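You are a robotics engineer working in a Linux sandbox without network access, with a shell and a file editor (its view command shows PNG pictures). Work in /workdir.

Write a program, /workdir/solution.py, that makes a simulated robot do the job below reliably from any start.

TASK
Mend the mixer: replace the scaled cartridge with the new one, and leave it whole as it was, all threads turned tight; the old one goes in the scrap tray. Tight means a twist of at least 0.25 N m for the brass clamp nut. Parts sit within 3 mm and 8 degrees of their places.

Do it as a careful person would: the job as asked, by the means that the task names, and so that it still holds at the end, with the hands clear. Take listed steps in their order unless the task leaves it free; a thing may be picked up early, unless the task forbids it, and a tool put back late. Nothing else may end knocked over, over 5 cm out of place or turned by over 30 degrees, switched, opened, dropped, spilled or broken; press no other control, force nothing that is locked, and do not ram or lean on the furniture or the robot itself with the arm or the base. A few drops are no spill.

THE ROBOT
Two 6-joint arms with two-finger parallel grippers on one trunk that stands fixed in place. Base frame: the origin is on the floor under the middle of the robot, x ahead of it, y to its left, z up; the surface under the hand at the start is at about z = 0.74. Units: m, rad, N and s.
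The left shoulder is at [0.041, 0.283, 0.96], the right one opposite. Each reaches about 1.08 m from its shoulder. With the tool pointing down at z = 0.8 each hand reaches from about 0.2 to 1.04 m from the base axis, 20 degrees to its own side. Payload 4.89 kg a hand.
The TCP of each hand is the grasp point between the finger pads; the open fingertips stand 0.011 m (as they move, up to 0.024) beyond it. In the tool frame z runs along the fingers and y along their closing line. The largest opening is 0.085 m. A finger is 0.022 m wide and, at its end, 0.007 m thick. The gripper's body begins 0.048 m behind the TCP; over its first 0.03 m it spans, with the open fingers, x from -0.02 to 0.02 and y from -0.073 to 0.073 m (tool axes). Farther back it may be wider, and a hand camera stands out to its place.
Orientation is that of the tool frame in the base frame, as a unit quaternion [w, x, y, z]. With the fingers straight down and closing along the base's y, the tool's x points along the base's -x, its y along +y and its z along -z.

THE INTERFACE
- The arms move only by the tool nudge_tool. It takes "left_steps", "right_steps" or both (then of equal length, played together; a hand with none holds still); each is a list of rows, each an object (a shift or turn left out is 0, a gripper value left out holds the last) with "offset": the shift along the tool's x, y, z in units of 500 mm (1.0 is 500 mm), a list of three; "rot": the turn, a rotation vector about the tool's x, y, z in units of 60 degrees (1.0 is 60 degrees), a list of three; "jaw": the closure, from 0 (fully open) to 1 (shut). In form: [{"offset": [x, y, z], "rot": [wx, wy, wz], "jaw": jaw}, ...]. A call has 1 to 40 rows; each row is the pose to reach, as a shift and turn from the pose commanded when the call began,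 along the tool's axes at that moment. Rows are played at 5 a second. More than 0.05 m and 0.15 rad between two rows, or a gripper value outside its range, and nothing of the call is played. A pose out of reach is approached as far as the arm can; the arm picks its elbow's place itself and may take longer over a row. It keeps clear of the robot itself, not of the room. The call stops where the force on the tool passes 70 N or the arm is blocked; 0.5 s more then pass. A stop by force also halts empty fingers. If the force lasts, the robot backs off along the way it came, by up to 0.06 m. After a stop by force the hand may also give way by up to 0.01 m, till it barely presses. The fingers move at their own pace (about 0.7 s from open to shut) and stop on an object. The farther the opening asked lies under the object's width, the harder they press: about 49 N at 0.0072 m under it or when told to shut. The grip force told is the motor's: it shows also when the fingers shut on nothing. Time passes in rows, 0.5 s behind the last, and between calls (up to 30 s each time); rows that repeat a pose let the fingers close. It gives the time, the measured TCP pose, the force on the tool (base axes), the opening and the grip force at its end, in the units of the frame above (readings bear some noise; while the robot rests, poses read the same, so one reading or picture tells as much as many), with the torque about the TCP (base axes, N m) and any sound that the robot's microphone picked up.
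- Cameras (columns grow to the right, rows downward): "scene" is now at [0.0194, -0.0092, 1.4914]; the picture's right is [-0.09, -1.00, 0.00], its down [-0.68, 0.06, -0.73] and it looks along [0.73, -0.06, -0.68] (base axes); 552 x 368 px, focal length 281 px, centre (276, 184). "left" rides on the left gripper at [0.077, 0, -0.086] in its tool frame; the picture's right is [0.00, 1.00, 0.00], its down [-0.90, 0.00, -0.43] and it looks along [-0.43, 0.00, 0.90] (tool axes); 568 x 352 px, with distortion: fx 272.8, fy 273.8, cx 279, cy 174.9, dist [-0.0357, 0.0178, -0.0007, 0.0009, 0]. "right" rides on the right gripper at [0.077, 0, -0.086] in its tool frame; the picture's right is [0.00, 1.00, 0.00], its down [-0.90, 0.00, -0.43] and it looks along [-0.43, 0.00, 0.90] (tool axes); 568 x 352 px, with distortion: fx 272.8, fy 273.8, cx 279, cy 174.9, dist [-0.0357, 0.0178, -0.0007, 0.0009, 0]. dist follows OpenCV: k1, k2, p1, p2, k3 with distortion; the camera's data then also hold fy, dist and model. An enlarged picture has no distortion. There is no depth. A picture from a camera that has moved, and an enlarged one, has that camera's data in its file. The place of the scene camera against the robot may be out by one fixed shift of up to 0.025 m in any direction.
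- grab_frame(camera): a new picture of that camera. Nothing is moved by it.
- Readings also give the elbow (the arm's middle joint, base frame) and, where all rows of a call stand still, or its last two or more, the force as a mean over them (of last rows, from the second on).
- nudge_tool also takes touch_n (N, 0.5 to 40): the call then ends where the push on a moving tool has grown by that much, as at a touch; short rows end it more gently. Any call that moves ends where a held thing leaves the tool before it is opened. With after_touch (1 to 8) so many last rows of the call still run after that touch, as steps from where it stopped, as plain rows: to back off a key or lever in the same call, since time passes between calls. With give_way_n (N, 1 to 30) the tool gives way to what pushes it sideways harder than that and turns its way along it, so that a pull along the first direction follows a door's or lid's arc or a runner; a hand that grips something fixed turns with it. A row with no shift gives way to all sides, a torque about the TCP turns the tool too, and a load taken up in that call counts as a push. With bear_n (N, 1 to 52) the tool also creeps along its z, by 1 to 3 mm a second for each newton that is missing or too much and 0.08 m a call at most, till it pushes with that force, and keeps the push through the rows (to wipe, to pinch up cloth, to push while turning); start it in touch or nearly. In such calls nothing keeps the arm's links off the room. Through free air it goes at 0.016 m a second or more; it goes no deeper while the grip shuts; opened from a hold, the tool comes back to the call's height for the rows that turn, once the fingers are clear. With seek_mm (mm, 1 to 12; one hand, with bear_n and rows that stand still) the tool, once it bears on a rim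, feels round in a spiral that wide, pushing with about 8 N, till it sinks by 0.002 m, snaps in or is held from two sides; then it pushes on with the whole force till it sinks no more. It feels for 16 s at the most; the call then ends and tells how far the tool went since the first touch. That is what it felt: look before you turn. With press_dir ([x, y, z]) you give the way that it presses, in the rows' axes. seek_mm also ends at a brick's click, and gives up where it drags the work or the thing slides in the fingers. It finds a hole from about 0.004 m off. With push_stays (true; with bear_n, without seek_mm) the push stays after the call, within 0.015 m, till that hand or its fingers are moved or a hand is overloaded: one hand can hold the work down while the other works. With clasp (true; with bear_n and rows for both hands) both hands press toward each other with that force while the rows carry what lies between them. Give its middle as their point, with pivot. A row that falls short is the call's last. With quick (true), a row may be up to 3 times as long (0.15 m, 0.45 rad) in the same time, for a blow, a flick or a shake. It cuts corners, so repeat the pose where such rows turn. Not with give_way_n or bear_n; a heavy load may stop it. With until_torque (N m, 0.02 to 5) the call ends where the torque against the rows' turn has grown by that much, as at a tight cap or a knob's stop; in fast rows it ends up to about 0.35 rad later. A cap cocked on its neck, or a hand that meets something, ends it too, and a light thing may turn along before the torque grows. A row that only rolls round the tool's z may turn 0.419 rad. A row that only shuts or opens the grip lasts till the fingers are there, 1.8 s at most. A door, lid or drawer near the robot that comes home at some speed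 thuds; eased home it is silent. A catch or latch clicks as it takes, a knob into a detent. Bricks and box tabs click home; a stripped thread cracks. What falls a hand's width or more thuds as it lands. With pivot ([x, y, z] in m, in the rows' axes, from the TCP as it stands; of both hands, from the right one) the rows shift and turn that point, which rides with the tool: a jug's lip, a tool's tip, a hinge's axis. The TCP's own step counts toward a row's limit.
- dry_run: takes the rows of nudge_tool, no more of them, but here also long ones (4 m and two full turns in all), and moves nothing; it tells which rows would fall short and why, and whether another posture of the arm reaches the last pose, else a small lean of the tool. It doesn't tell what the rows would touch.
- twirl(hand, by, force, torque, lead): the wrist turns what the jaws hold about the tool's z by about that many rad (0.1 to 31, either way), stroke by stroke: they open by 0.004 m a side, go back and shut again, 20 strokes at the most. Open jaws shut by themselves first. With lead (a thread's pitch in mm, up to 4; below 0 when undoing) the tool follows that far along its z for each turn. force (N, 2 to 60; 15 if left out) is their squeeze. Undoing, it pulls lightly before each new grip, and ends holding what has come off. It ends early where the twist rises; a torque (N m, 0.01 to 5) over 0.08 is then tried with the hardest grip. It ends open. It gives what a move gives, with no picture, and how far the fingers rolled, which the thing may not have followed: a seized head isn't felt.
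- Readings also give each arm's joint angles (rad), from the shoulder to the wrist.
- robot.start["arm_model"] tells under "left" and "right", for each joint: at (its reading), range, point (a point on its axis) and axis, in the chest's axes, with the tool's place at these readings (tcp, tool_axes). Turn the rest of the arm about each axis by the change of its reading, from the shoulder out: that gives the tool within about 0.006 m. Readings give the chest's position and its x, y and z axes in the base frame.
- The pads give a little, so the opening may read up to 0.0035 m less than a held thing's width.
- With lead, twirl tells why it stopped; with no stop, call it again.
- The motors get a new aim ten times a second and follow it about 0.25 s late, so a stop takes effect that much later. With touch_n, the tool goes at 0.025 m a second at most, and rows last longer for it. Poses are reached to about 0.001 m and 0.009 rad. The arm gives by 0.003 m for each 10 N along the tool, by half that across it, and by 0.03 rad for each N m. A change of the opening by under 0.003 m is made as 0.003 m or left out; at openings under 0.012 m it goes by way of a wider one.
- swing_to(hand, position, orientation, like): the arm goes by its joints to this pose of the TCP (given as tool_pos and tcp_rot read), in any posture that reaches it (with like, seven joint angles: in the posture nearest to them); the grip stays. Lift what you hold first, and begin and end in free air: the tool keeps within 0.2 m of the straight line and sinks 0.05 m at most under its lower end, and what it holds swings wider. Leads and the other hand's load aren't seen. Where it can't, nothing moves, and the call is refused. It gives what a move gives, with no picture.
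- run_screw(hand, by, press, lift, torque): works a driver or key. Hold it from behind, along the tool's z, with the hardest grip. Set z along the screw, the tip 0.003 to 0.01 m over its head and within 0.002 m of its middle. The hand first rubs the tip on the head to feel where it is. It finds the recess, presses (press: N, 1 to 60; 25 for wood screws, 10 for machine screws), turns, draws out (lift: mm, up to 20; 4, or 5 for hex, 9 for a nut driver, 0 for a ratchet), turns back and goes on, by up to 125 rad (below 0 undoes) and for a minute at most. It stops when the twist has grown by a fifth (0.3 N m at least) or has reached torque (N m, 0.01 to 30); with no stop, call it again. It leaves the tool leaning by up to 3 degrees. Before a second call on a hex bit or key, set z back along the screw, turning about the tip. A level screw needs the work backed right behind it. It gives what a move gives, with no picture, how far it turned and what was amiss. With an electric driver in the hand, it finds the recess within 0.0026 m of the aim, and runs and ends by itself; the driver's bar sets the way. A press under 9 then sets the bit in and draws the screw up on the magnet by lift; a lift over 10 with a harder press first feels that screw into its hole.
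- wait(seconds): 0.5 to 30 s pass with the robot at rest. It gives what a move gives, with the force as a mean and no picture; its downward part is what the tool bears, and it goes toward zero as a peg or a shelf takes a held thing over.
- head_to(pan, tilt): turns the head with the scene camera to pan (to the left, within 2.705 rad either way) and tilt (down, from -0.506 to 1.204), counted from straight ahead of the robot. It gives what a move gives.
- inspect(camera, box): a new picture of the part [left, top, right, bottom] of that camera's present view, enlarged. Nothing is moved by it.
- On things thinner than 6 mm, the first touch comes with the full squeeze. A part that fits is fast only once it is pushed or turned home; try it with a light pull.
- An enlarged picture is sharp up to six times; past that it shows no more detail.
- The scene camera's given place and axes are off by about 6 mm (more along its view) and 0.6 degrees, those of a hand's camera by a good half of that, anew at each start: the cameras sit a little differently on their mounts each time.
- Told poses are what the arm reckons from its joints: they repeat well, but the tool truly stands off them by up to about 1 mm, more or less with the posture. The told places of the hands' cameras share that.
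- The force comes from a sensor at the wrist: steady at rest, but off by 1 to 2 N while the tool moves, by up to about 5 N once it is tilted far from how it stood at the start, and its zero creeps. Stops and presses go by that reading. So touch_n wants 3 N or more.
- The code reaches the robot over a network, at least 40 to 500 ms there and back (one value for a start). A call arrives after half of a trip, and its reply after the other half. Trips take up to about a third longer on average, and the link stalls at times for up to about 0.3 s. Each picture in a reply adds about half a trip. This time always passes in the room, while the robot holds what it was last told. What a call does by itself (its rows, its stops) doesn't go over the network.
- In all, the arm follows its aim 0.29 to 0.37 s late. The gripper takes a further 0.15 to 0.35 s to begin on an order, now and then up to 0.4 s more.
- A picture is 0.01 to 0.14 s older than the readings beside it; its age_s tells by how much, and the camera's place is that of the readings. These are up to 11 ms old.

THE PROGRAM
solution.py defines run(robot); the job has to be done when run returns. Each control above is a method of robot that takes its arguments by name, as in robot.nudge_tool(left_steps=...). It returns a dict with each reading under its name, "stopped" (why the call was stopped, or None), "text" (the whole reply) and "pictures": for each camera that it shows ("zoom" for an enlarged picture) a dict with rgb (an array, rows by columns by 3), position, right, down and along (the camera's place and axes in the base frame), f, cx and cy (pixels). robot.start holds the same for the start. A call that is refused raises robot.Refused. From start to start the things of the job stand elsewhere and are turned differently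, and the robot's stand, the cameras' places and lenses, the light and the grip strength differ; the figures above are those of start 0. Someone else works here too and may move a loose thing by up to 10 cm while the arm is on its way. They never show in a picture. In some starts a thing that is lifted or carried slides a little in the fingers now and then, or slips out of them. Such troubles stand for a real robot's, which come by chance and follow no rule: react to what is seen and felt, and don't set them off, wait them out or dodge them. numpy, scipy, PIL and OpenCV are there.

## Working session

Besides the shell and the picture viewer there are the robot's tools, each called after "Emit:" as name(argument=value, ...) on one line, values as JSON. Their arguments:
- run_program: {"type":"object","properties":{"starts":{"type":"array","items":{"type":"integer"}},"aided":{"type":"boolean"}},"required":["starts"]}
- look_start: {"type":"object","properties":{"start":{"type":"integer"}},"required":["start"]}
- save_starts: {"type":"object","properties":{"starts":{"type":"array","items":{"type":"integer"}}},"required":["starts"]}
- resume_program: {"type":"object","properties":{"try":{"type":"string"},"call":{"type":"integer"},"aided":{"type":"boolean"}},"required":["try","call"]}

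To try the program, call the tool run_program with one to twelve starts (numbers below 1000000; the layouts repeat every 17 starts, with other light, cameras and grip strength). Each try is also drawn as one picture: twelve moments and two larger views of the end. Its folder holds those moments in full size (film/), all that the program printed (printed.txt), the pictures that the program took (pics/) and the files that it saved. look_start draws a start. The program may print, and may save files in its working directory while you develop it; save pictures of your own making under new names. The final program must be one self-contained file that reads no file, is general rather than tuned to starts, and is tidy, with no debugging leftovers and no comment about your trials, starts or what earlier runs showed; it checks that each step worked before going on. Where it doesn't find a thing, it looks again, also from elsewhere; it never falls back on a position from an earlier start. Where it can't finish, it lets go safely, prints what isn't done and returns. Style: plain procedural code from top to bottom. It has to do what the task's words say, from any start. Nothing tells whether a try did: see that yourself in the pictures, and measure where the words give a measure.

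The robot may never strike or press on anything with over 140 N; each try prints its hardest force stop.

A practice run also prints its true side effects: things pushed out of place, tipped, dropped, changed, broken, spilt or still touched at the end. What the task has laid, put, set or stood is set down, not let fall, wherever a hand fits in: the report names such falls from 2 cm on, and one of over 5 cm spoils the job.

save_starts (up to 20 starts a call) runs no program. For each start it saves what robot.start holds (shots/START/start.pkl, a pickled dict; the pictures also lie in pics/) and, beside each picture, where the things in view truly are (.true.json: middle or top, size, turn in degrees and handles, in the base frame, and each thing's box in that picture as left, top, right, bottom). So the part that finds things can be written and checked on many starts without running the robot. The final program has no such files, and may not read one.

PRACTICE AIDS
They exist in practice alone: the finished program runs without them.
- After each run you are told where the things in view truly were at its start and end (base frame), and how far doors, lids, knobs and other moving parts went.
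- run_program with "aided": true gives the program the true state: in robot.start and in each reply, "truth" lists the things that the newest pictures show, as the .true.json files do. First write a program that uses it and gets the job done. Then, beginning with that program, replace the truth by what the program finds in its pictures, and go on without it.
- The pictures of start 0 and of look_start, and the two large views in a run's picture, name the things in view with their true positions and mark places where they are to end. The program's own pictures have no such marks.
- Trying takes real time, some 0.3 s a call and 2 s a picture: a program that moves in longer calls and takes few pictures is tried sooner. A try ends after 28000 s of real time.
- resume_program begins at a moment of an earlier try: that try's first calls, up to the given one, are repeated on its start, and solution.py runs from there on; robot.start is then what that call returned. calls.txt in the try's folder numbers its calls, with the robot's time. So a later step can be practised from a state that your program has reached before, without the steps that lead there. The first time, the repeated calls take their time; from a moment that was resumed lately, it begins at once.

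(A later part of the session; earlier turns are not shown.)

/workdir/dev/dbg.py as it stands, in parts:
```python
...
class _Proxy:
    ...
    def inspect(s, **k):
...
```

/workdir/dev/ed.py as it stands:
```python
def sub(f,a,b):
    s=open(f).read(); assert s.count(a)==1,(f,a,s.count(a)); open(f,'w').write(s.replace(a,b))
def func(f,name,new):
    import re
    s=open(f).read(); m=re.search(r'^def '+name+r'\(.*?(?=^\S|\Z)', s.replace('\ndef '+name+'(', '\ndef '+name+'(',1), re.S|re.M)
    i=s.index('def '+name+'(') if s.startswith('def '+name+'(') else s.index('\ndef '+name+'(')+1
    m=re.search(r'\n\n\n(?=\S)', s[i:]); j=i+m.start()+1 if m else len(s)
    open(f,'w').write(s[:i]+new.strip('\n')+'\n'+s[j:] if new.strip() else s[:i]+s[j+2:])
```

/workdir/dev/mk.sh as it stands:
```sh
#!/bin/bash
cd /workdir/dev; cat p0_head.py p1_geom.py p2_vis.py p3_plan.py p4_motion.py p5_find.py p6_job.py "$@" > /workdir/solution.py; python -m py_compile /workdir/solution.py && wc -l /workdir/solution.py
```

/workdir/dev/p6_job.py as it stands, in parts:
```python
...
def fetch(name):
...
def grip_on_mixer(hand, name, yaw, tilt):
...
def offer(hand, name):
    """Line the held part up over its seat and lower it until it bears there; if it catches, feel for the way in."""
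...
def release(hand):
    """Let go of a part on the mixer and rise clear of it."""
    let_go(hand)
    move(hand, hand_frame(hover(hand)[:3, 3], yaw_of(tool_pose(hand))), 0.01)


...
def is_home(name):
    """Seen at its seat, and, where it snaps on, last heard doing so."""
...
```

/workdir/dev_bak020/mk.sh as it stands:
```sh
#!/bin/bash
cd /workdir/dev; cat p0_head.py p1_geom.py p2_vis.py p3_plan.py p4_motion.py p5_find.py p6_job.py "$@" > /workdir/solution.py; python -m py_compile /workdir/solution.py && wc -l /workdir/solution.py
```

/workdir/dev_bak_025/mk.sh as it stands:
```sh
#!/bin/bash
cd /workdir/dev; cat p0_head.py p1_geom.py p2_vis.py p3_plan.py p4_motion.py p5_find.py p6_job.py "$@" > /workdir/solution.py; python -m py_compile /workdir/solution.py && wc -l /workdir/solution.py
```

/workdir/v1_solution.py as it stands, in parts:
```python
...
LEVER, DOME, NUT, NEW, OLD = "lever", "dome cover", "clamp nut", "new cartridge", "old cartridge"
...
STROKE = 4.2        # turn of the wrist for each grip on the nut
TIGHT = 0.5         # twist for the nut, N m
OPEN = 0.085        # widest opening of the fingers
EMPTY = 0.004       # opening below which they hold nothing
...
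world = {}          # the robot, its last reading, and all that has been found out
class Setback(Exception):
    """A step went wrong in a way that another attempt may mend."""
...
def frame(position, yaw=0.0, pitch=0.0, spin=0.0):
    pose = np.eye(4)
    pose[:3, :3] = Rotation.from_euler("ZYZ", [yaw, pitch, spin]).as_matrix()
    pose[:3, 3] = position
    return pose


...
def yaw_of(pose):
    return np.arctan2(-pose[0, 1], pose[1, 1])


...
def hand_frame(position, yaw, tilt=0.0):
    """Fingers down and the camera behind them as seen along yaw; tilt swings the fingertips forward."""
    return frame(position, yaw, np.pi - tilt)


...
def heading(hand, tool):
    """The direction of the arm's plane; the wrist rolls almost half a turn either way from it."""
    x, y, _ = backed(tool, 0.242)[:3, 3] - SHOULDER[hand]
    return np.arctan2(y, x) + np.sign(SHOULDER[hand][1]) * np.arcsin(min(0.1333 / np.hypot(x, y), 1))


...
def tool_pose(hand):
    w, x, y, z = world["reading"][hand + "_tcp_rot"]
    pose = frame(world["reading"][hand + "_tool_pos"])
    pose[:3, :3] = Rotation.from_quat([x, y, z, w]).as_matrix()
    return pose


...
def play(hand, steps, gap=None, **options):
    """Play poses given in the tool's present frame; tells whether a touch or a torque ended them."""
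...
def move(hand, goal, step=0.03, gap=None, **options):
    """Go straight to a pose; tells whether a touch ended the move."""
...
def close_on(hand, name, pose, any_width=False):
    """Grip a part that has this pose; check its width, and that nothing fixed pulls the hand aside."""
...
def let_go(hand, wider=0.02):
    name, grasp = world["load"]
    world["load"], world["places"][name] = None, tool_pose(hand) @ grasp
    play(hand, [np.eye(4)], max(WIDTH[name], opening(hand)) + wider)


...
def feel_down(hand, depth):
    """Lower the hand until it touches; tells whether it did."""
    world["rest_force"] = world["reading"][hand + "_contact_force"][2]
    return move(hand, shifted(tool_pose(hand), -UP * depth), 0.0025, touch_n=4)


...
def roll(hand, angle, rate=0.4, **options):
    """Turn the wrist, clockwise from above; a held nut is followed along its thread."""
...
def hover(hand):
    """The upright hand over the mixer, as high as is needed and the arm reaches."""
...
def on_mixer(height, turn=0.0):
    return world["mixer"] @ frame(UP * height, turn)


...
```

View /workdir/runs/028_start112/film.png

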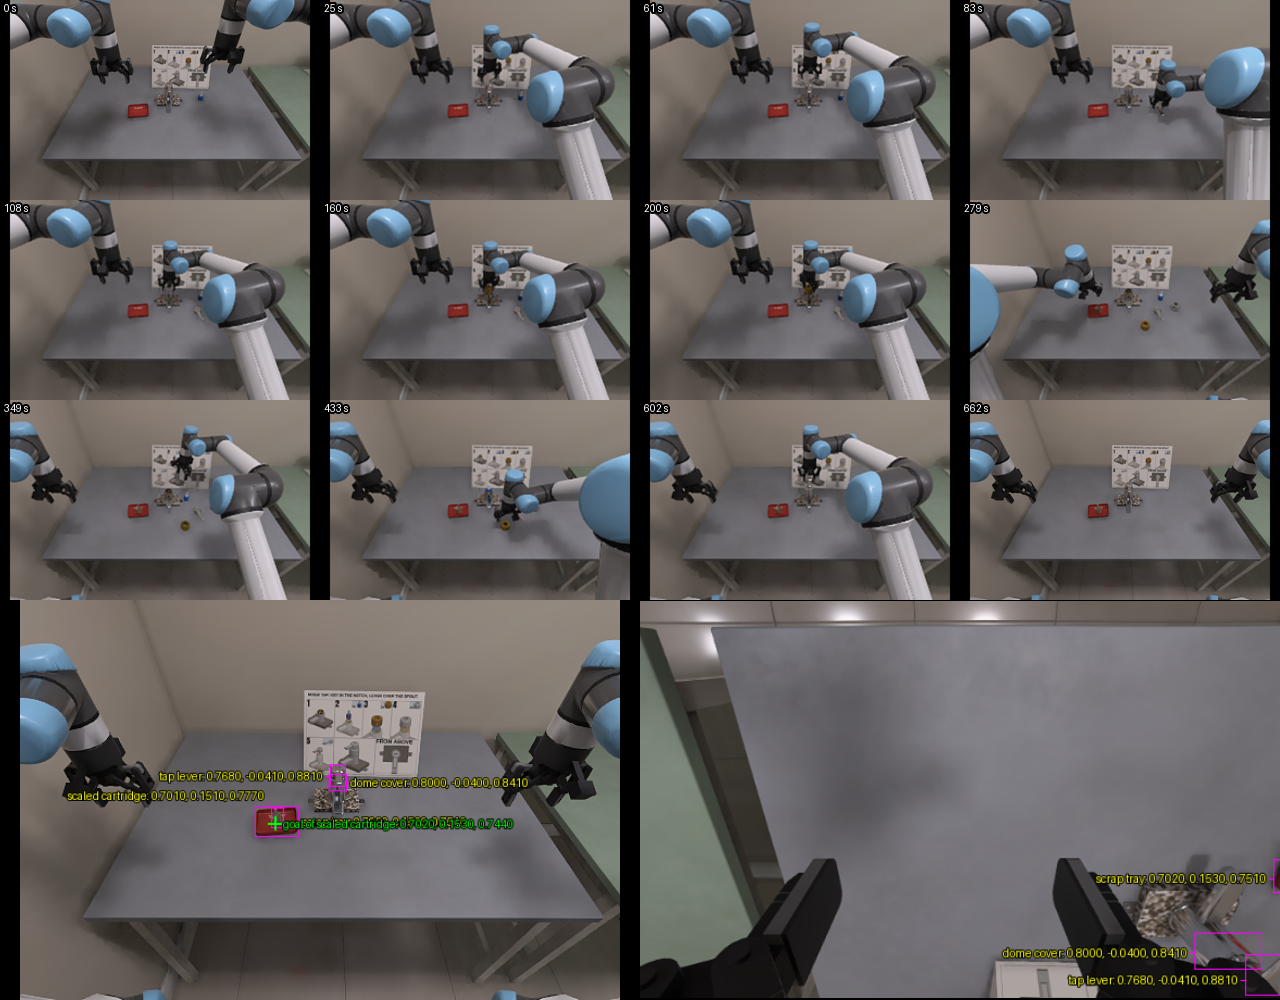

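```bash
cd /workdir && python - <<'E'
import glob,re
rows=[]
for f in sorted(glob.glob('runs/02[4-7]_*/printed.txt')):
    t=open(f).read()
    tz=re.findall(r'#(\d+) \[\d+\] screw_on_nut r \[.*?\] y(\S+) .*Tz(\S+)',t)
    y=re.findall(r'ONMIXER clamp nut \((.*?)\) true (\S+)',t)
    rel=re.findall(r'#(\d+) \[\d+\] move<release<screw_on_nut',t)
    if tz: rows.append((float(y[-1][1]),f[5:16],rel[-1],[float(x[2]) for x in tz]))
for r in sorted(rows,reverse=True): print(r)
E
grep -E "clamp nut n=" runs/025_start71/printed.txt | head -2 | cut -c1-220; grep -E "unscrew" runs/025_start71/printed.txt | head -4 | cut -c1-140
```

```text
(-89.0, '026_start84', '297', [0.14, 0.64])
(-100.0, '027_start81', '297', [0.38, 0.22, 0.09, 0.19, 0.14, 0.58])
(-100.0, '026_start83', '334', [0.35, 0.46, 0.44, 0.22, 0.16, 0.37, 0.45, 0.53])
(-102.0, '026_start82', '357', [0.2, 0.61])
(-103.0, '025_start68', '241', [0.66])
(-103.0, '025_start64', '274', [0.55])
(-105.0, '027_start93', '299', [0.23, 0.34, 0.65])
(-106.0, '027_start88', '330', [0.17, 0.8])
(-106.0, '026_start80', '292', [-0.05, 0.82])
(-106.0, '026_start76', '312', [0.22, 0.72])
(-107.0, '025_start66', '232', [0.67])
(-107.0, '025_start65', '242', [0.32, 0.5])
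(-108.0, '026_start86', '300', [0.45, 0.57])
(-108.0, '025_start67', '243', [0.18, 0.85])
(-108.0, '024_start59', '237', [0.32, 0.35, 0.76])
(-108.0, '024_start54', '237', [0.36, 0.45, 0.61])
(-109.0, '025_start69', '229', [-0.12, 0.82])
(-109.0, '024_start52', '225', [0.61])
(-110.0, '027_start87', '341', [0.07, 0.31, 0.61])
(-110.0, '025_start70', '252', [-0.08, 0.62])
(-110.0, '024_start62', '240', [0.1, 0.24, 0.39, 0.8])
(-110.0, '024_start56', '231', [0.66])
(-111.0, '027_start92', '260', [-0.07, 0.12, 0.94])
(-111.0, '025_start74', '237', [0.47, 0.01, 0.75])
(-111.0, '024_start53', '256', [0.01, 0.19, 0.7])
(-112.0, '025_start72', '242', [-0.03, 0.3, 0.67])
(-112.0, '025_start71', '239', [0.41, 0.22, 0.38, 1.04])
(-112.0, '024_start58', '229', [0.32, 0.23, 0.52])
(-113.0, '027_start90', '276', [0.25, 0.42, 0.77])
(-113.0, '024_start60', '245', [0.03, 0.29, 0.73])
(-114.0, '027_start94', '297', [0.4, 0.08, 0.55])
(-114.0, '025_start73', '233', [0.05, 0.42, 0.28, 0.6])
(-115.0, '027_start89', '316', [0.58])
(-116.0, '026_start79', '324', [-0.04, 0.62])
(-118.0, '026_start85', '301', [-0.1, 0.17, 0.32, 0.11, 0.27, 0.21, 0.6])
(-118.0, '024_start55', '261', [0.44, 0.48, 0.35, 0.54])
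(-124.0, '025_start63', '237', [0.25, 1.0])
(-125.0, '026_start75', '319', [0.64])
(-127.0, '027_start78', '274', [0.09, 0.9])
(-127.0, '027_start77', '348', [0.12, 0.22, 0.33, 0.61])
(-128.0, '024_start61', '234', [0.46, 0.93])
(-129.0, '024_start51', '308', [0.53])
(-134.0, '027_start91', '291', [0.65])
     fit#19 measure_grasp<set_down<put_down<put_aside clamp nut n=1 0s s=0.74 p=[ 0.7354 -0.4495  0.7695] c=[ 0.7357 -0.4496  0.7855] yaw=-11.1 lean=1.2 TRUE [0.737, -0.45, 0.786] z0=0.77 yaw=-27 tilt=0
     fit#20 confirm<set_down<put_down<put_aside clamp nut n=1 0s s=0.78 p=[ 0.7364 -0.4498  0.7391] c=[ 0.7366 -0.4498  0.7551] yaw=-10.9 lean=0.7 TRUE [0.737, -0.45, 0.756] z0=0.74 yaw=-27 tilt=0
#85 [128] roll<unscrew<take_off r [ 0.7493 -0.0897  0.8484] y15.7 t0.1 F[-2.3, -0.9, 1.8] Tz-0.03 w0.0508  
#86 [130] roll<unscrew<take_off r [ 0.7497 -0.0899  0.849 ] y135.7 t0.0 F[0.2, 1.2, 2.7] Tz-0.05 w0.0508  
#87 [132] nudge<unscrew<take_off r [ 0.7497 -0.0899  0.8491] y135.8 t-0.1 F[2.4, 1.2, -7.7] Tz0.01 w0.0508  
#88 [133] nudge<unscrew<take_off r [ 0.7497 -0.0899  0.8491] y135.8 t-0.2 F[-1.1, -0.2, 1.9] Tz0.0 w0.0508  
```

```bash
cd /workdir && cat > dev/x_nut.py <<'E'

def run(robot):
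    world.update(robot=robot, reading=robot.start, load=None, sounds=[], knocks=0)
    h = 'right'
    def true():
        r = robot.inspect(camera=h, box=[150, 100, 418, 266])
        return [(o['yaw'], o['centre'][2]) for o in r['truth'] if 'nut' in o['name'] and 'centre' in o]
    t = tool_pose(h); print('as left', true())
    move(h, hand_frame([*t[:2, 3], 0.8472], yaw_of(t)), 0.01)
    play(h, [np.eye(4)] * 3, 0.0)
    for sign, n in ((1, 26), (-1, 50)):
        for k in range(n):
            play(h, [frame(np.zeros(3), sign * 0.03)] * 4)
            z = [world['reading'][h + '_torque'][2]]
            for _ in range(3): z.append(robot.wait(seconds=0.5)[h + '_torque'][2])
            heard = [l for l in world['reading']['text'].splitlines() if 'heard' in l]
            print(sign, k, 'hand %.1f' % np.degrees(yaw_of(tool_pose(h))), z, 'mean %.2f' % np.mean(z), true() if k % 2 == 0 else '', heard or '')
            if sign > 0 and np.mean(z) > 1.3: break
E
dev/mk.sh x_nut.py; sed -n 295,298p runs/027_start81/calls.txt; grep -E "^#29[5-7] " runs/027_start81/printed.txt | cut -c1-100
```

```text
1512 /workdir/solution.py
295 524.9 s nudge_tool
296 526.4 s nudge_tool
297 529.0 s nudge_tool
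298 530.7 s nudge_tool
#295 [525] screw_on_nut r [ 0.8496 -0.0895  0.8468] y3.6 t0.0 F[0.4, 0.6, 0.0] Tz0.58 w0.0497  
#296 [526] let_go<release<screw_on_nut r [ 0.8495 -0.0895  0.8467] y3.0 t0.0 F[0.5, 0.3, 0.0] Tz0.04
#297 [529] move<release<screw_on_nut r [ 0.8499 -0.0894  0.9289] y3.0 t0.0 F[0.1, -0.4, -0.1] Tz0.02
```

Emit:
resume_program(try="027_start81", call=297, aided=true)

```text
start 81: the program ran to its end; ended at 971 s after 345 calls; force stops 0; side effects: mixer nut is still touched; picture: runs/029_start81/film.png
truly, at the start (base frame, m): new cartridge middle [0.985, -0.091, 0.773], turned 158.0 degrees; dome cover middle [0.85, -0.09, 0.841], turned -90.0 degrees; tap lever middle [0.818, -0.09, 0.881], turned -90.0 degrees; scrap tray top [0.879, 0.154, 0.744], turned -124.0 degrees
truly, at the end (base frame, m): new cartridge middle [0.848, -0.09, 0.851], turned -90.0 degrees; brass clamp nut middle [0.85, -0.09, 0.841], turned -33.0 degrees; dome cover middle [0.69, -0.21, 0.761], turned -83.0 degrees; tap lever middle [0.807, -0.299, 0.759], turned -91.0 degrees; scaled cartridge middle [0.877, 0.152, 0.777], turned -69.0 degrees; scrap tray top [0.879, 0.154, 0.744], turned -124.0 degrees; scrap tray middle [0.879, 0.154, 0.751], turned -124.0 degrees; leaflet middle [1.164, -0.142, 0.873], turned -86.0 degrees
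 -0.49, -0.33] mean -0.53 [(-103.0, 0.841)] 
-1 11 hand -22.7 [-0.77, -0.43, -0.2, -0.58] mean -0.49  
-1 12 hand -20.5 [-0.74, -0.15, -0.59, -0.02] mean -0.38 [(-99.0, 0.841)] 
-1 13 hand -18.6 [-0.17, -0.16, -0.45, -0.33] mean -0.28  
-1 14 hand -16.7 [-0.04, 0.2, 0.21, 0.12] mean 0.12 [(-94.0, 0.841)] 
-1 15 hand -14.5 [-0.19, 0.07, -0.05, -0.02] mean -0.05  
-1 16 hand -12.9 [-0.03, -0.04, -0.03, 0.02] mean -0.02 [(-91.0, 0.841)] 
-1 17 hand -11.3 [-0.04, 0.02, -0.01, 0.02] mean -0.00  
-1 18 hand -9.2 [-0.01, 0.04, 0.02, 0.02] mean 0.02 [(-87.0, 0.841)] 
-1 19 hand -7.7 [0.02, 0.02, 0.04, -0.04] mean 0.01  
-1 20 hand -5.7 [-0.04, 0.02, 0.03, -0.04] mean -0.01 [(-83.0, 0.841)] 
-1 21 hand -4.2 [-0.03, -0.04, -0.03, 0.06] mean -0.01  
-1 22 hand -2.6 [0.05, -0.05, 0.05, 0.06] mean 0.03 [(-80.0, 0.841)] 
-1 23 hand -0.9 [0.03, 0.03, -0.02, 0.06] mean 0.02  
-1 24 hand 0.8 [0.0, 0.03, 0.04, -0.04] mean 0.01 [(-76.0, 0.841)] 
-1 25 hand 2.6 [0.06, 0.04, 0.02, -0.06] mean 0.02  
-1 26 hand 4.4 [0.04, 0.03, 0.04, 0.04] mean 0.04 [(-73.0, 0.841)] 
-1 27 hand 5.8 [0.01, 0.04, 0.06, 0.06] mean 0.04  
-1 28 hand 8.0 [0.02, 0.05, 0.02, -0.04] mean 0.01 [(-69.0, 0.841)] 
-1 29 hand 9.5 [-0.04, -0.03, 0.02, -0.03] mean -0.02  
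-1 30 hand 11.1 [-0.05, 0.01, 0.02, -0.04] mean -0.01 [(-66.0, 0.841)] 
-1 31 hand 12.9 [0.03, 0.05, 0.02, -0.03] mean 0.02  
-1 32 hand 14.6 [0.02, -0.03, 0.04, -0.05] mean -0.01 [(-62.0, 0.841)] 
-1 33 hand 16.6 [-0.02, 0.04, 0.06, -0.02] mean 0.01  
-1 34 hand 18.1 [0.03, 0.06, -0.03, -0.01] mean 0.01 [(-59.0, 0.841)] 
-1 35 hand 19.9 [0.03, -0.03, 0.05, -0.05] mean 0.00  
-1 36 hand 21.4 [0.04, -0.05, -0.02, 0.06] mean 0.01 [(-56.0, 0.841)] 
-1 37 hand 23.1 [-0.04, 0.01, 0.05, -0.01] mean 0.00  
-1 38 hand 25.3 [0.04, 0.05, -0.04, 0.0] mean 0.01 [(-52.0, 0.841)] 
-1 39 hand 26.8 [0.05, -0.04, -0.01, 0.03] mean 0.01  
-1 40 hand 28.6 [0.04, -0.01, -0.05, -0.02] mean -0.01 [(-48.0, 0.841)] 
-1 41 hand 30.1 [-0.04, 0.02, 0.04, 0.02] mean 0.01  
-1 42 hand 31.9 [0.03, 0.04, 0.04, 0.05] mean 0.04 [(-45.0, 0.841)] 
-1 43 hand 33.7 [-0.03, -0.02, 0.03, 0.05] mean 0.01  
-1 44 hand 35.3 [-0.04, 0.0, 0.06, 0.04] mean 0.01 [(-42.0, 0.841)] 
-1 45 hand 37.1 [0.05, -0.03, -0.01, 0.04] mean 0.01  
-1 46 hand 38.8 [0.05, -0.02, -0.01, 0.02] mean 0.01 [(-38.0, 0.841)] 
-1 47 hand 40.2 [-0.01, -0.02, -0.03, -0.02] mean -0.02  
-1 48 hand 42.1 [-0.03, 0.0, -0.05, -0.02] mean -0.03 [(-35.0, 0.841)] 
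-1 49 hand 43.8 [0.03, -0.02, -0.04, 0.01] mean -0.01
```

```bash
cd /workdir && cp v1_solution.py solution.py && head -34 runs/029_start81/printed.txt; grep -E "^#2(8[3-9]|9[0-6]) " runs/027_start81/printed.txt | cut -c1-150
```

```text
as left [(-100.0, 0.841)]
1 0 hand 1.9 [0.23, 0.59, 0.04, 0.41] mean 0.32 [(-101.0, 0.841)] 
1 1 hand 0.3 [0.78, 0.58, 0.23, 0.43] mean 0.51  
1 2 hand -0.7 [0.84, 0.81, 0.58, 0.5] mean 0.68 [(-103.0, 0.841)] 
1 3 hand -2.2 [1.03, 0.55, 0.84, 0.27] mean 0.67  
1 4 hand -4.2 [0.67, 0.58, 0.41, 0.42] mean 0.52 [(-106.0, 0.841)] 
1 5 hand -5.7 [0.97, 0.98, 0.76, 0.39] mean 0.78  
1 6 hand -7.5 [0.78, 0.58, 0.78, 0.23] mean 0.59 [(-107.0, 0.841)] 
1 7 hand -9.2 [0.92, 0.89, 0.59, 0.38] mean 0.69  
1 8 hand -11.1 [0.98, 0.52, 0.27, 0.26] mean 0.51 [(-109.0, 0.841)] 
1 9 hand -13.0 [0.72, 0.72, 0.62, 0.54] mean 0.65  
1 10 hand -14.6 [0.62, 0.36, 0.16, 0.28] mean 0.35 [(-110.0, 0.841)] 
1 11 hand -16.6 [0.84, 0.6, 0.55, 0.19] mean 0.55  
1 12 hand -18.3 [0.56, 0.28, 0.51, -0.03] mean 0.33 [(-110.0, 0.841)] 
1 13 hand -20.3 [0.7, 0.44, 0.09, 0.24] mean 0.37  
1 14 hand -22.1 [0.68, 0.29, 0.22, -0.11] mean 0.27 [(-111.0, 0.841)] 
1 15 hand -24.0 [0.51, 0.28, -0.24, 0.11] mean 0.17  
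1 16 hand -25.7 [0.22, -0.08, 0.09, -0.35] mean -0.03 [(-111.0, 0.841)] 
1 17 hand -27.8 [0.28, -0.15, 0.01, -0.35] mean -0.05  
1 18 hand -29.5 [0.16, -0.31, -0.07, -0.32] mean -0.14 [(-110.0, 0.841)] 
1 19 hand -31.2 [-0.05, -0.01, -0.16, -0.37] mean -0.15  
1 20 hand -32.6 [0.67, 0.02, 0.2, 0.28] mean 0.29 [(-110.0, 0.841)] 
1 21 hand -34.0 [0.61, 0.34, 0.28, 0.44] mean 0.42  
1 22 hand -35.3 [0.71, 0.75, 0.62, 0.57] mean 0.66 [(-111.0, 0.841)] 
1 23 hand -36.7 [0.94, 0.67, 0.57, 0.52] mean 0.67  
1 24 hand -38.4 [1.13, 0.87, 0.68, 0.6] mean 0.82 [(-113.0, 0.841)] 
1 25 hand -40.1 [0.88, 0.62, 0.54, 0.49] mean 0.63  
-1 0 hand -40.2 [-0.05, 0.21, 0.36, 0.44] mean 0.24 [(-113.0, 0.841)] 
-1 1 hand -38.8 [-0.11, 0.13, 0.28, 0.32] mean 0.16  
-1 2 hand -37.4 [-0.25, -0.03, 0.01, 0.07] mean -0.05 [(-113.0, 0.841)] 
-1 3 hand -36.1 [-0.48, -0.12, -0.02, 0.04] mean -0.14  
-1 4 hand -34.6 [-0.85, -0.61, -0.51, -0.43] mean -0.60 [(-112.0, 0.841)] 
-1 5 hand -33.2 [-0.89, -0.7, -0.54, -0.12] mean -0.56  
-1 6 hand -31.5 [-0.78, -0.87, -0.55, -0.24] mean -0.61 [(-109.0, 0.841)] 
#283 [500] roll<screw_on_nut r [ 0.8501 -0.0893  0.8485] y13.3 t0.1 F[4.5, 1.6, -0.3] Tz0.01 w0.0504  
#284 [504] roll<screw_on_nut r [ 0.8495 -0.0899  0.8478] y-106.8 t0.2 F[-0.9, -2.6, 0.1] Tz0.07 w0.0504  
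#285 [505] let_go<screw_on_nut r [ 0.8493 -0.089   0.8478] y-106.7 t0.2 F[0.0, 0.7, 0.5] Tz0.02 w0.0664  
#286 [507] roll<screw_on_nut r [ 0.8495 -0.0891  0.8476] y13.8 t-0.0 F[0.3, -0.2, 0.2] Tz0.01 w0.0664  
#287 [509] roll<screw_on_nut r [ 0.8492 -0.0892  0.8473] y134.1 t-0.2 F[0.3, -0.2, 0.0] Tz0.0 w0.0664  
#288 [512] close_on<screw_on_nut r [ 0.8494 -0.0891  0.8477] y133.8 t-0.1 F[1.8, 0.5, 0.2] Tz-0.01 w0.0508  
#289 [515] roll<screw_on_nut r [ 0.8495 -0.0895  0.847 ] y15.6 t0.1 F[-1.9, -1.8, -0.2] Tz-0.43 w0.0508  the torque grew by the amount asked 
#290 [516] screw_on_nut r [ 0.8498 -0.0894  0.8469] y14.7 t0.1 F[-0.3, 0.5, -0.2] Tz0.38 w0.0508  
#291 [518] screw_on_nut r [ 0.8498 -0.0894  0.8469] y12.4 t0.1 F[-0.4, 1.3, -0.3] Tz0.22 w0.0504  
#292 [520] screw_on_nut r [ 0.8498 -0.0894  0.847 ] y9.8 t0.1 F[-0.4, 1.2, -0.2] Tz0.09 w0.0501  
#293 [522] screw_on_nut r [ 0.8497 -0.0895  0.8469] y7.9 t0.1 F[-0.1, -1.8, 0.3] Tz0.19 w0.0501  
#294 [523] screw_on_nut r [ 0.8496 -0.0895  0.8468] y5.8 t0.0 F[-0.4, -0.8, 0.6] Tz0.14 w0.0501  
#295 [525] screw_on_nut r [ 0.8496 -0.0895  0.8468] y3.6 t0.0 F[0.4, 0.6, 0.0] Tz0.58 w0.0497  
#296 [526] let_go<release<screw_on_nut r [ 0.8495 -0.0895  0.8467] y3.0 t0.0 F[0.5, 0.3, 0.0] Tz0.04 w0.0712  
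```

```bash
cd /workdir && sed -i 's/for sign, n in ((1, 26), (-1, 50)):/for sign, n in ((-1, 16), (1, 30)):/; s/true() if k % 2 == 0 else ..,/true(),/; s/for _ in range(3): z.append/for _ in range(1): z.append/' dev/x_nut.py && dev/mk.sh x_nut.py; grep -E "^#2(8[6-9]|9[0-7]) " runs/026_start84/printed.txt | cut -c1-150
```

```text
1512 /workdir/solution.py
#286 [429] close_on<screw_on_nut r [ 0.8005 -0.0406  0.8546] y138.5 t0.0 F[1.9, -0.2, 0.2] Tz-0.01 w0.0505  
#287 [432] roll<screw_on_nut r [ 0.7997 -0.0402  0.854 ] y17.7 t-0.1 F[-3.1, -3.5, 2.6] Tz0.01 w0.0505  
#288 [434] roll<screw_on_nut r [ 0.8004 -0.0395  0.8534] y-102.4 t-0.3 F[-1.1, 1.8, 2.0] Tz0.02 w0.0505  
#289 [436] let_go<screw_on_nut r [ 0.8007 -0.0407  0.8534] y-102.4 t-0.3 F[0.2, -0.3, 0.3] Tz-0.01 w0.0657  
#290 [438] roll<screw_on_nut r [ 0.8005 -0.0402  0.8533] y18.4 t0.1 F[0.8, 0.4, 0.3] Tz-0.01 w0.0657  
#291 [440] roll<screw_on_nut r [ 0.8004 -0.0406  0.8531] y138.5 t-0.1 F[-0.9, 0.0, 0.5] Tz0.0 w0.0657  
#292 [442] close_on<screw_on_nut r [ 0.8006 -0.0406  0.8531] y138.4 t-0.0 F[0.1, 0.2, 0.5] Tz-0.01 w0.0505  
#293 [445] roll<screw_on_nut r [ 0.8008 -0.0397  0.8525] y18.4 t-0.0 F[1.0, -2.1, 0.6] Tz-0.17 w0.0499  the torque grew by the amount asked 
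#294 [446] screw_on_nut r [ 0.8007 -0.0398  0.8524] y16.6 t0.1 F[0.6, -0.8, 0.4] Tz0.14 w0.0499  
#295 [448] screw_on_nut r [ 0.8007 -0.0398  0.8523] y14.4 t0.1 F[-0.2, 0.6, 0.2] Tz0.64 w0.0496  
#296 [449] let_go<release<screw_on_nut r [ 0.8007 -0.0398  0.8523] y13.8 t0.1 F[0.1, -0.7, 0.4] Tz0.0 w0.0713  
#297 [452] move<release<screw_on_nut r [ 0.8004 -0.04    0.9298] y13.8 t0.1 F[-0.2, 0.1, 0.4] Tz-0.03 w0.0713  
```

Emit:
resume_program(try="026_start84", call=297, aided=true)

```text
start 84: the program ran to its end; ended at 577 s after 141 calls; force stops 0; side effects: mixer nut is still touched; picture: runs/030_start84/film.png
truly, at the start (base frame, m): new cartridge middle [0.845, -0.176, 0.773], turned -133.0 degrees; dome cover middle [0.8, -0.04, 0.841], turned -90.0 degrees; tap lever middle [0.768, -0.04, 0.881], turned -90.0 degrees; scrap tray top [0.781, 0.227, 0.744], turned -109.0 degrees; scrap tray middle [0.781, 0.227, 0.751], turned -109.0 degrees
truly, at the end (base frame, m): new cartridge middle [0.798, -0.04, 0.851], turned -91.0 degrees; brass clamp nut middle [0.8, -0.04, 0.841], turned -100.0 degrees; dome cover middle [0.819, -0.31, 0.761], turned -91.0 degrees; tap lever middle [0.698, -0.224, 0.759], turned -84.0 degrees; scaled cartridge middle [0.774, 0.227, 0.777], turned -72.0 degrees; scrap tray top [0.781, 0.227, 0.744], turned -109.0 degrees; leaflet middle [1.059, -0.004, 0.873], turned -75.0 degrees; scrap tray middle [0.781, 0.227, 0.751], turned -109.0 degrees
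] 
-1 2 hand 19.0 [-0.18, 0.19] mean 0.01 [(-84.0, 0.841)] 
-1 3 hand 20.8 [-0.06, -0.01] mean -0.03 [(-82.0, 0.841)] 
-1 4 hand 22.4 [0.03, 0.03] mean 0.03 [(-81.0, 0.841)] 
-1 5 hand 24.1 [-0.06, 0.02] mean -0.02 [(-79.0, 0.841)] 
-1 6 hand 25.9 [-0.04, 0.05] mean 0.01 [(-77.0, 0.841)] 
-1 7 hand 27.7 [-0.07, -0.04] mean -0.06 [(-75.0, 0.841)] 
-1 8 hand 29.4 [-0.06, 0.01] mean -0.02 [(-74.0, 0.841)] 
-1 9 hand 30.9 [-0.04, -0.04] mean -0.04 [(-72.0, 0.841)] 
-1 10 hand 32.8 [0.01, -0.02] mean -0.01 [(-70.0, 0.841)] 
-1 11 hand 34.4 [0.03, -0.05] mean -0.01 [(-69.0, 0.841)] 
-1 12 hand 36.3 [-0.02, -0.06] mean -0.04 [(-67.0, 0.841)] 
-1 13 hand 37.9 [0.02, 0.0] mean 0.01 [(-65.0, 0.841)] 
-1 14 hand 39.6 [0.03, 0.02] mean 0.03 [(-63.0, 0.841)] 
-1 15 hand 41.5 [-0.01, 0.0] mean -0.01 [(-62.0, 0.841)] 
1 0 hand 39.9 [-0.04, 0.01] mean -0.01 [(-63.0, 0.841)] 
1 1 hand 37.9 [0.03, 0.03] mean 0.03 [(-65.0, 0.841)] 
1 2 hand 36.4 [0.01, 0.04] mean 0.03 [(-67.0, 0.841)] 
1 3 hand 34.7 [-0.05, -0.01] mean -0.03 [(-68.0, 0.841)] 
1 4 hand 33.0 [-0.04, -0.04] mean -0.04 [(-70.0, 0.841)] 
1 5 hand 31.3 [0.01, 0.03] mean 0.02 [(-72.0, 0.841)] 
1 6 hand 29.5 [0.01, -0.04] mean -0.01 [(-73.0, 0.841)] 
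1 7 hand 27.8 [-0.03, -0.06] mean -0.04 [(-75.0, 0.841)] 
1 8 hand 26.1 [-0.05, -0.02] mean -0.04 [(-77.0, 0.841)] 
1 9 hand 24.4 [0.03, -0.01] mean 0.01 [(-79.0, 0.841)] 
1 10 hand 22.6 [0.04, -0.02] mean 0.01 [(-80.0, 0.841)] 
1 11 hand 21.0 [-0.06, 0.02] mean -0.02 [(-82.0, 0.841)] 
1 12 hand 19.2 [0.16, 0.06] mean 0.11 [(-84.0, 0.841)] 
1 13 hand 17.4 [-0.17, -0.07] mean -0.12 [(-86.0, 0.841)] 
1 14 hand 16.0 [-0.09, 0.09] mean 0.00 [(-87.0, 0.841)] 
1 15 hand 14.2 [0.49, 0.15] mean 0.32 [(-89.0, 0.841)] 
1 16 hand 12.9 [0.48, 0.3] mean 0.39 [(-90.0, 0.841)] 
1 17 hand 11.4 [-0.02, 0.25] mean 0.12 [(-91.0, 0.841)] 
1 18 hand 9.6 [0.45, 0.14] mean 0.30 [(-92.0, 0.841)] 
1 19 hand 8.3 [0.36, 0.11] mean 0.23 [(-94.0, 0.841)] 
1 20 hand 6.5 [0.5, 0.37] mean 0.43 [(-95.0, 0.841)] 
1 21 hand 5.0 [0.69, 0.84] mean 0.76 [(-96.0, 0.841)] 
1 22 hand 3.7 [0.93, 0.94] mean 0.94 [(-97.0, 0.841)] 
1 23 hand 1.9 [0.88, 0.65] mean 0.77 [(-97.0, 0.841)] 
1 24 hand 0.3 [0.7, 0.8] mean 0.75 [(-98.0, 0.841)] 
1 25 hand -1.8 [0.78, 0.57] mean 0.68 [(-99.0, 0.841)] 
1 26 hand -3.6 [0.9, 0.33] mean 0.61 [(-99.0, 0.841)] 
1 27 hand -5.4 [0.79, 0.22] mean 0.51 [(-99.0, 0.841)] 
1 28 hand -7.7 [0.46, 0.09] mean 0.28 [(-100.0, 0.841)] 
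1 29 hand -8.9 [0.77, 0.71] mean 0.74 [(-100.0, 0.841)]
```

```bash
cd /workdir && cp v1_solution.py solution.py && head -20 runs/030_start84/printed.txt
```

```text
as left [(-89.0, 0.841)]
-1 0 hand 15.4 [0.12, -0.36] mean -0.12 [(-88.0, 0.841)] 
-1 1 hand 17.4 [-0.17, -0.3] mean -0.23 [(-86.0, 0.841)] 
-1 2 hand 19.0 [-0.18, 0.19] mean 0.01 [(-84.0, 0.841)] 
-1 3 hand 20.8 [-0.06, -0.01] mean -0.03 [(-82.0, 0.841)] 
-1 4 hand 22.4 [0.03, 0.03] mean 0.03 [(-81.0, 0.841)] 
-1 5 hand 24.1 [-0.06, 0.02] mean -0.02 [(-79.0, 0.841)] 
-1 6 hand 25.9 [-0.04, 0.05] mean 0.01 [(-77.0, 0.841)] 
-1 7 hand 27.7 [-0.07, -0.04] mean -0.06 [(-75.0, 0.841)] 
-1 8 hand 29.4 [-0.06, 0.01] mean -0.02 [(-74.0, 0.841)] 
-1 9 hand 30.9 [-0.04, -0.04] mean -0.04 [(-72.0, 0.841)] 
-1 10 hand 32.8 [0.01, -0.02] mean -0.01 [(-70.0, 0.841)] 
-1 11 hand 34.4 [0.03, -0.05] mean -0.01 [(-69.0, 0.841)] 
-1 12 hand 36.3 [-0.02, -0.06] mean -0.04 [(-67.0, 0.841)] 
-1 13 hand 37.9 [0.02, 0.0] mean 0.01 [(-65.0, 0.841)] 
-1 14 hand 39.6 [0.03, 0.02] mean 0.03 [(-63.0, 0.841)] 
-1 15 hand 41.5 [-0.01, 0.0] mean -0.01 [(-62.0, 0.841)] 
1 0 hand 39.9 [-0.04, 0.01] mean -0.01 [(-63.0, 0.841)] 
1 1 hand 37.9 [0.03, 0.03] mean 0.03 [(-65.0, 0.841)] 
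1 2 hand 36.4 [0.01, 0.04] mean 0.03 [(-67.0, 0.841)] 
```

```bash
cd /workdir && cmp solution.py v1_solution.py; cd dev && python - <<'E'
from ed import *
sub('p0_head.py','TIGHT = 0.5         # twist for the nut, N m\n','TWIST = 0.5         # twist that the nut is turned to, N m\nTIGHT = 0.35        # least twist that counts as tight\n')
func('p6_job.py','screw_on_nut','''
def tighten(hand):
    """Run the gripped nut down and turn it on in small steps; gives the twist that four of them reached."""
    for _ in range(8):
        if roll(hand, STROKE, 0.2, until_torque=0.25):
            break
        let_go(hand, 0.015)
        roll(hand, -STROKE)
        close_on(hand, NUT, frame(world["places"][NUT][:3, 3], yaw_of(tool_pose(hand))))
    twists = [0.0] * 4
    while sorted(twists)[-4] < TWIST and len(twists) < 24:
        play(hand, [frame(np.zeros(3), 0.04)] * 4)
        twists.append(world["reading"][hand + "_torque"][2])
    return sorted(twists)[-4]


def screw_on_nut():
    hand = "right"
    fetch(NUT)
    offer(hand, NUT)
    let_go(hand, 0.015)
    facing = heading(hand, hover(hand))
    move(hand, hand_frame(on_mixer(tool_pose(hand)[2, 3] - world["mixer"][2, 3])[:3, 3], facing + STROKE / 2))
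    grip_on_mixer(hand, NUT, facing + STROKE / 2, 0)
    feel_down(hand, 0.005)
    twist = tighten(hand)
    release(hand)
    if not is_home(NUT) or twist < TIGHT:
        raise Setback("the clamp nut didn't come tight on its seat")
''')
E
cat > x_tight.py <<'E'

_tighten = tighten
def tighten(hand):
    r = world['robot'].r
    def true():
        return [o['yaw'] for o in r.inspect(camera=hand, box=[150, 100, 418, 266])['truth'] if 'nut' in o['name'] and 'centre' in o][0]
    def regrip(turn):
        let_go(hand, 0.015); move(hand, hand_frame(tool_pose(hand)[:3, 3], heading(hand, hover(hand)) + turn))
        close_on(hand, NUT, frame(world["places"][NUT][:3, 3], yaw_of(tool_pose(hand))))
    for rep in range(2):
        twist = _tighten(hand); regrip(-0.5); left = true(); z = []
        for k in range(20):
            play(hand, [frame(np.zeros(3), -0.04)] * 4)
            z.append((world['reading'][hand + '_torque'][2], r.wait(seconds=0.5)[hand + '_torque'][2]))
            if k > 3 and np.abs(z[-2:]).max() < 0.09: break
        free = true()
        print(f'     TIGHT twist={twist} left={left} free={free} span~{(free - left) % 360 - 3:.0f} undo={[a for a, b in z]}')
        roll(hand, -0.6 - rep); regrip(STROKE / 2 - rep)
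    return _tighten(hand)
E
cd .. && dev/mk.sh && cp solution.py v2_solution.py && dev/mk.sh dbg.py x_tight.py
```

```text
1500 /workdir/solution.py
1572 /workdir/solution.py
```

Emit:
run_program(starts=[84,81,96,97,98,99,100,101,114,115,116,117], aided=true)

```text
start 84: the program ran to its end; ended at 579 s after 386 calls; force stops 0; side effects: none; picture: runs/031_start84/film.png
truly, at the start (base frame, m): new cartridge middle [0.845, -0.176, 0.773], turned -133.0 degrees; dome cover middle [0.8, -0.04, 0.841], turned -90.0 degrees; tap lever middle [0.768, -0.04, 0.881], turned -90.0 degrees; scrap tray top [0.781, 0.227, 0.744], turned -109.0 degrees; scrap tray middle [0.781, 0.227, 0.751], turned -109.0 degrees
truly, at the end (base frame, m): new cartridge middle [0.799, -0.04, 0.851], turned -89.0 degrees; dome cover middle [0.8, -0.04, 0.841], turned -90.0 degrees; tap lever middle [0.768, -0.04, 0.881], turned -90.0 degrees; scaled cartridge middle [0.774, 0.226, 0.777], turned -72.0 degrees; scrap tray top [0.781, 0.227, 0.744], turned -109.0 degrees

start 81: the program ran to its end; ended at 688 s after 386 calls; force stops 0; side effects: none; picture: runs/031_start81/film.png
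truly, at the start (base frame, m): new cartridge middle [0.985, -0.091, 0.773], turned 158.0 degrees; dome cover middle [0.85, -0.09, 0.841], turned -90.0 degrees; tap lever middle [0.818, -0.09, 0.881], turned -90.0 degrees; scrap tray top [0.879, 0.154, 0.744], turned -124.0 degrees
truly, at the end (base frame, m): new cartridge middle [0.848, -0.09, 0.851], turned -90.0 degrees; dome cover middle [0.85, -0.09, 0.841], turned -90.0 degrees; tap lever middle [0.818, -0.09, 0.881], turned -90.0 degrees; scaled cartridge middle [0.876, 0.151, 0.777], turned -75.0 degrees; scrap tray top [0.879, 0.154, 0.744], turned -124.0 degrees

start 96: the program ran to its end; ended at 692 s after 398 calls; force stops 0; side effects: none; picture: runs/031_start96/film.png
truly, at the start (base frame, m): new cartridge middle [0.696, -0.276, 0.773], turned -131.0 degrees; dome cover middle [0.75, -0.09, 0.841], turned -90.0 degrees; tap lever middle [0.718, -0.09, 0.881], turned -90.0 degrees; scrap tray top [0.72, 0.217, 0.744], turned -87.0 degrees; scrap tray middle [0.72, 0.217, 0.751], turned -87.0 degrees
truly, at the end (base frame, m): new cartridge middle [0.749, -0.09, 0.851], turned -90.0 degrees; dome cover middle [0.75, -0.09, 0.841], turned -91.0 degrees; tap lever middle [0.718, -0.09, 0.881], turned -90.0 degrees; scaled cartridge middle [0.716, 0.219, 0.777], turned -68.0 degrees; scrap tray top [0.72, 0.217, 0.744], turned -87.0 degrees; scrap tray middle [0.72, 0.217, 0.751], turned -87.0 degrees

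start 97: the program ran to its end; ended at 700 s after 452 calls; force stops 0; side effects: none; picture: runs/031_start97/film.png
truly, at the start (base frame, m): new cartridge middle [0.739, -0.169, 0.773], turned -18.0 degrees; dome cover middle [0.75, 0.01, 0.841], turned -90.0 degrees; tap lever middle [0.718, 0.01, 0.881], turned -90.0 degrees; scrap tray top [0.741, 0.262, 0.744], turned -66.0 degrees; scrap tray middle [0.741, 0.262, 0.751], turned -66.0 degrees
truly, at the end (base frame, m): new cartridge middle [0.749, 0.01, 0.851], turned -89.0 degrees; dome cover middle [0.75, 0.01, 0.841], turned -101.0 degrees; tap lever middle [0.718, 0.01, 0.881], turned -90.0 degrees; scaled cartridge middle [0.739, 0.263, 0.777], turned -71.0 degrees; scrap tray top [0.741, 0.262, 0.744], turned -66.0 degrees; scrap tray middle [0.741, 0.262, 0.751], turned -66.0 degrees

start 98: the program ran to its end; ended at 686 s after 400 calls; force stops 0; side effects: none; picture: runs/031_start98/film.png
truly, at the start (base frame, m): new cartridge middle [0.985, -0.091, 0.773], turned 158.0 degrees; dome cover middle [0.85, -0.09, 0.841], turned -90.0 degrees; tap lever middle [0.818, -0.09, 0.881], turned -90.0 degrees; scrap tray top [0.879, 0.154, 0.744], turned -124.0 degrees
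truly, at the end (base frame, m): new cartridge middle [0.848, -0.09, 0.851], turned -90.0 degrees; dome cover middle [0.85, -0.09, 0.841], turned -77.0 degrees; tap lever middle [0.818, -0.09, 0.881], turned -90.0 degrees; scaled cartridge middle [0.873, 0.155, 0.777], turned -74.0 degrees; scrap tray top [0.879, 0.154, 0.744], turned -124.0 degrees

start 99: the program ran to its end; ended at 640 s after 389 calls; force stops 0; side effects: none; picture: runs/031_start99/film.png
truly, at the start (base frame, m): new cartridge middle [0.809, -0.215, 0.773], turned 140.0 degrees; dome cover middle [0.8, -0.04, 0.841], turned -90.0 degrees; tap lever middle [0.768, -0.04, 0.881], turned -90.0 degrees; scrap tray top [0.894, 0.251, 0.744], turned -86.0 degrees
truly, at the end (base frame, m): new cartridge middle [0.798, -0.04, 0.851], turned -90.0 degrees; dome cover middle [0.8, -0.04, 0.841], turned -92.0 degrees; tap lever middle [0.768, -0.04, 0.881], turned -90.0 degrees; scaled cartridge middle [0.894, 0.25, 0.777], turned -116.0 degrees; scrap tray top [0.894, 0.251, 0.744], turned -86.0 degrees

start 100: the program ran to its end; ended at 715 s after 427 calls; force stops 0; side effects: none; picture: runs/031_start100/film.png
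truly, at the start (base frame, m): new cartridge middle [0.735, -0.067, 0.773], turned 84.0 degrees; dome cover middle [0.65, -0.09, 0.841], turned -90.0 degrees; tap lever middle [0.618, -0.09, 0.881], turned -90.0 degrees; scrap tray top [0.607, 0.146, 0.744], turned -79.0 degrees; scrap tray middle [0.607, 0.146, 0.751], turned -79.0 degrees
truly, at the end (base frame, m): new cartridge middle [0.649, -0.09, 0.851], turned -90.0 degrees; dome cover middle [0.65, -0.09, 0.841], turned -95.0 degrees; tap lever middle [0.618, -0.09, 0.881], turned -90.0 degrees; scaled cartridge middle [0.601, 0.15, 0.777], turned -73.0 degrees; scrap tray top [0.607, 0.146, 0.744], turned -79.0 degrees; scrap tray middle [0.607, 0.146, 0.751], turned -79.0 degrees

start 101: the program ran to its end; ended at 728 s after 387 calls; force stops 0; side effects: none; picture: runs/031_start101/film.png
truly, at the start (base frame, m): new cartridge middle [0.845, -0.176, 0.773], turned -133.0 degrees; dome cover middle [0.8, -0.04, 0.841], turned -90.0 degrees; tap lever middle [0.768, -0.04, 0.881], turned -90.0 degrees; scrap tray top [0.781, 0.227, 0.744], turned -109.0 degrees; scrap tray middle [0.781, 0.227, 0.751], turned -109.0 degrees
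truly, at the end (base frame, m): new cartridge middle [0.799, -0.04, 0.851], turned -90.0 degrees; dome cover middle [0.8, -0.04, 0.841], turned -90.0 degrees; tap lever middle [0.768, -0.04, 0.881], turned -90.0 degrees; scaled cartridge middle [0.782, 0.227, 0.777], turned -72.0 degrees; scrap tray top [0.781, 0.227, 0.744], turned -109.0 degrees; scrap tray middle [0.781, 0.227, 0.751], turned -109.0 degrees

start 114: the program ran to its end; ended at 574 s after 379 calls; force stops 0; side effects: none; picture: runs/031_start114/film.png
truly, at the start (base frame, m): new cartridge middle [0.739, -0.169, 0.773], turned -18.0 degrees; dome cover middle [0.75, 0.01, 0.841], turned -90.0 degrees; tap lever middle [0.718, 0.01, 0.881], turned -90.0 degrees; scrap tray top [0.741, 0.262, 0.744], turned -66.0 degrees
truly, at the end (base frame, m): new cartridge middle [0.749, 0.01, 0.851], turned -90.0 degrees; dome cover middle [0.75, 0.01, 0.841], turned -90.0 degrees; tap lever middle [0.718, 0.01, 0.881], turned -90.0 degrees; scaled cartridge middle [0.739, 0.26, 0.777], turned -71.0 degrees; scrap tray top [0.741, 0.262, 0.744], turned -66.0 degrees; scrap tray middle [0.741, 0.262, 0.751], turned -66.0 degrees

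start 115: the program ran to its end; ended at 764 s after 415 calls; force stops 0; side effects: none; picture: runs/031_start115/film.png
truly, at the start (base frame, m): new cartridge middle [0.985, -0.091, 0.773], turned 158.0 degrees; dome cover middle [0.85, -0.09, 0.841], turned -90.0 degrees; tap lever middle [0.818, -0.09, 0.881], turned -90.0 degrees; scrap tray top [0.879, 0.154, 0.744], turned -124.0 degrees
truly, at the end (base frame, m): new cartridge middle [0.849, -0.09, 0.851], turned -90.0 degrees; dome cover middle [0.85, -0.09, 0.841], turned -90.0 degrees; tap lever middle [0.818, -0.09, 0.881], turned -90.0 degrees; scaled cartridge middle [0.874, 0.15, 0.777], turned -74.0 degrees; scrap tray top [0.879, 0.154, 0.744], turned -124.0 degrees

start 116: the program ran to its end; ended at 654 s after 380 calls; force stops 0; side effects: none; picture: runs/031_start116/film.png
truly, at the start (base frame, m): new cartridge middle [0.809, -0.215, 0.773], turned 140.0 degrees; dome cover middle [0.8, -0.04, 0.841], turned -90.0 degrees; tap lever middle [0.768, -0.04, 0.881], turned -90.0 degrees; scrap tray top [0.894, 0.251, 0.744], turned -86.0 degrees
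truly, at the end (base frame, m): new cartridge middle [0.799, -0.04, 0.851], turned -90.0 degrees; dome cover middle [0.8, -0.04, 0.841], turned -90.0 degrees; tap lever middle [0.768, -0.04, 0.881], turned -90.0 degrees; scaled cartridge middle [0.89, 0.252, 0.777], turned -70.0 degrees; scrap tray top [0.894, 0.251, 0.744], turned -86.0 degrees

start 117: the program ran to its end; ended at 705 s after 367 calls; force stops 0; side effects: none; picture: runs/031_start117/film.png
truly, at the start (base frame, m): new cartridge middle [0.735, -0.067, 0.773], turned 84.0 degrees; dome cover middle [0.65, -0.09, 0.841], turned -90.0 degrees; tap lever middle [0.618, -0.09, 0.881], turned -90.0 degrees; scrap tray top [0.607, 0.146, 0.744], turned -79.0 degrees; scrap tray middle [0.607, 0.146, 0.751], turned -79.0 degrees
truly, at the end (base frame, m): new cartridge middle [0.648, -0.09, 0.851], turned -91.0 degrees; dome cover middle [0.65, -0.09, 0.841], turned -90.0 degrees; tap lever middle [0.618, -0.09, 0.881], turned -90.0 degrees; scaled cartridge middle [0.609, 0.144, 0.777], turned -74.0 degrees; scrap tray top [0.607, 0.146, 0.744], turned -79.0 degrees; scrap tray middle [0.607, 0.146, 0.751], turned -79.0 degrees
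```

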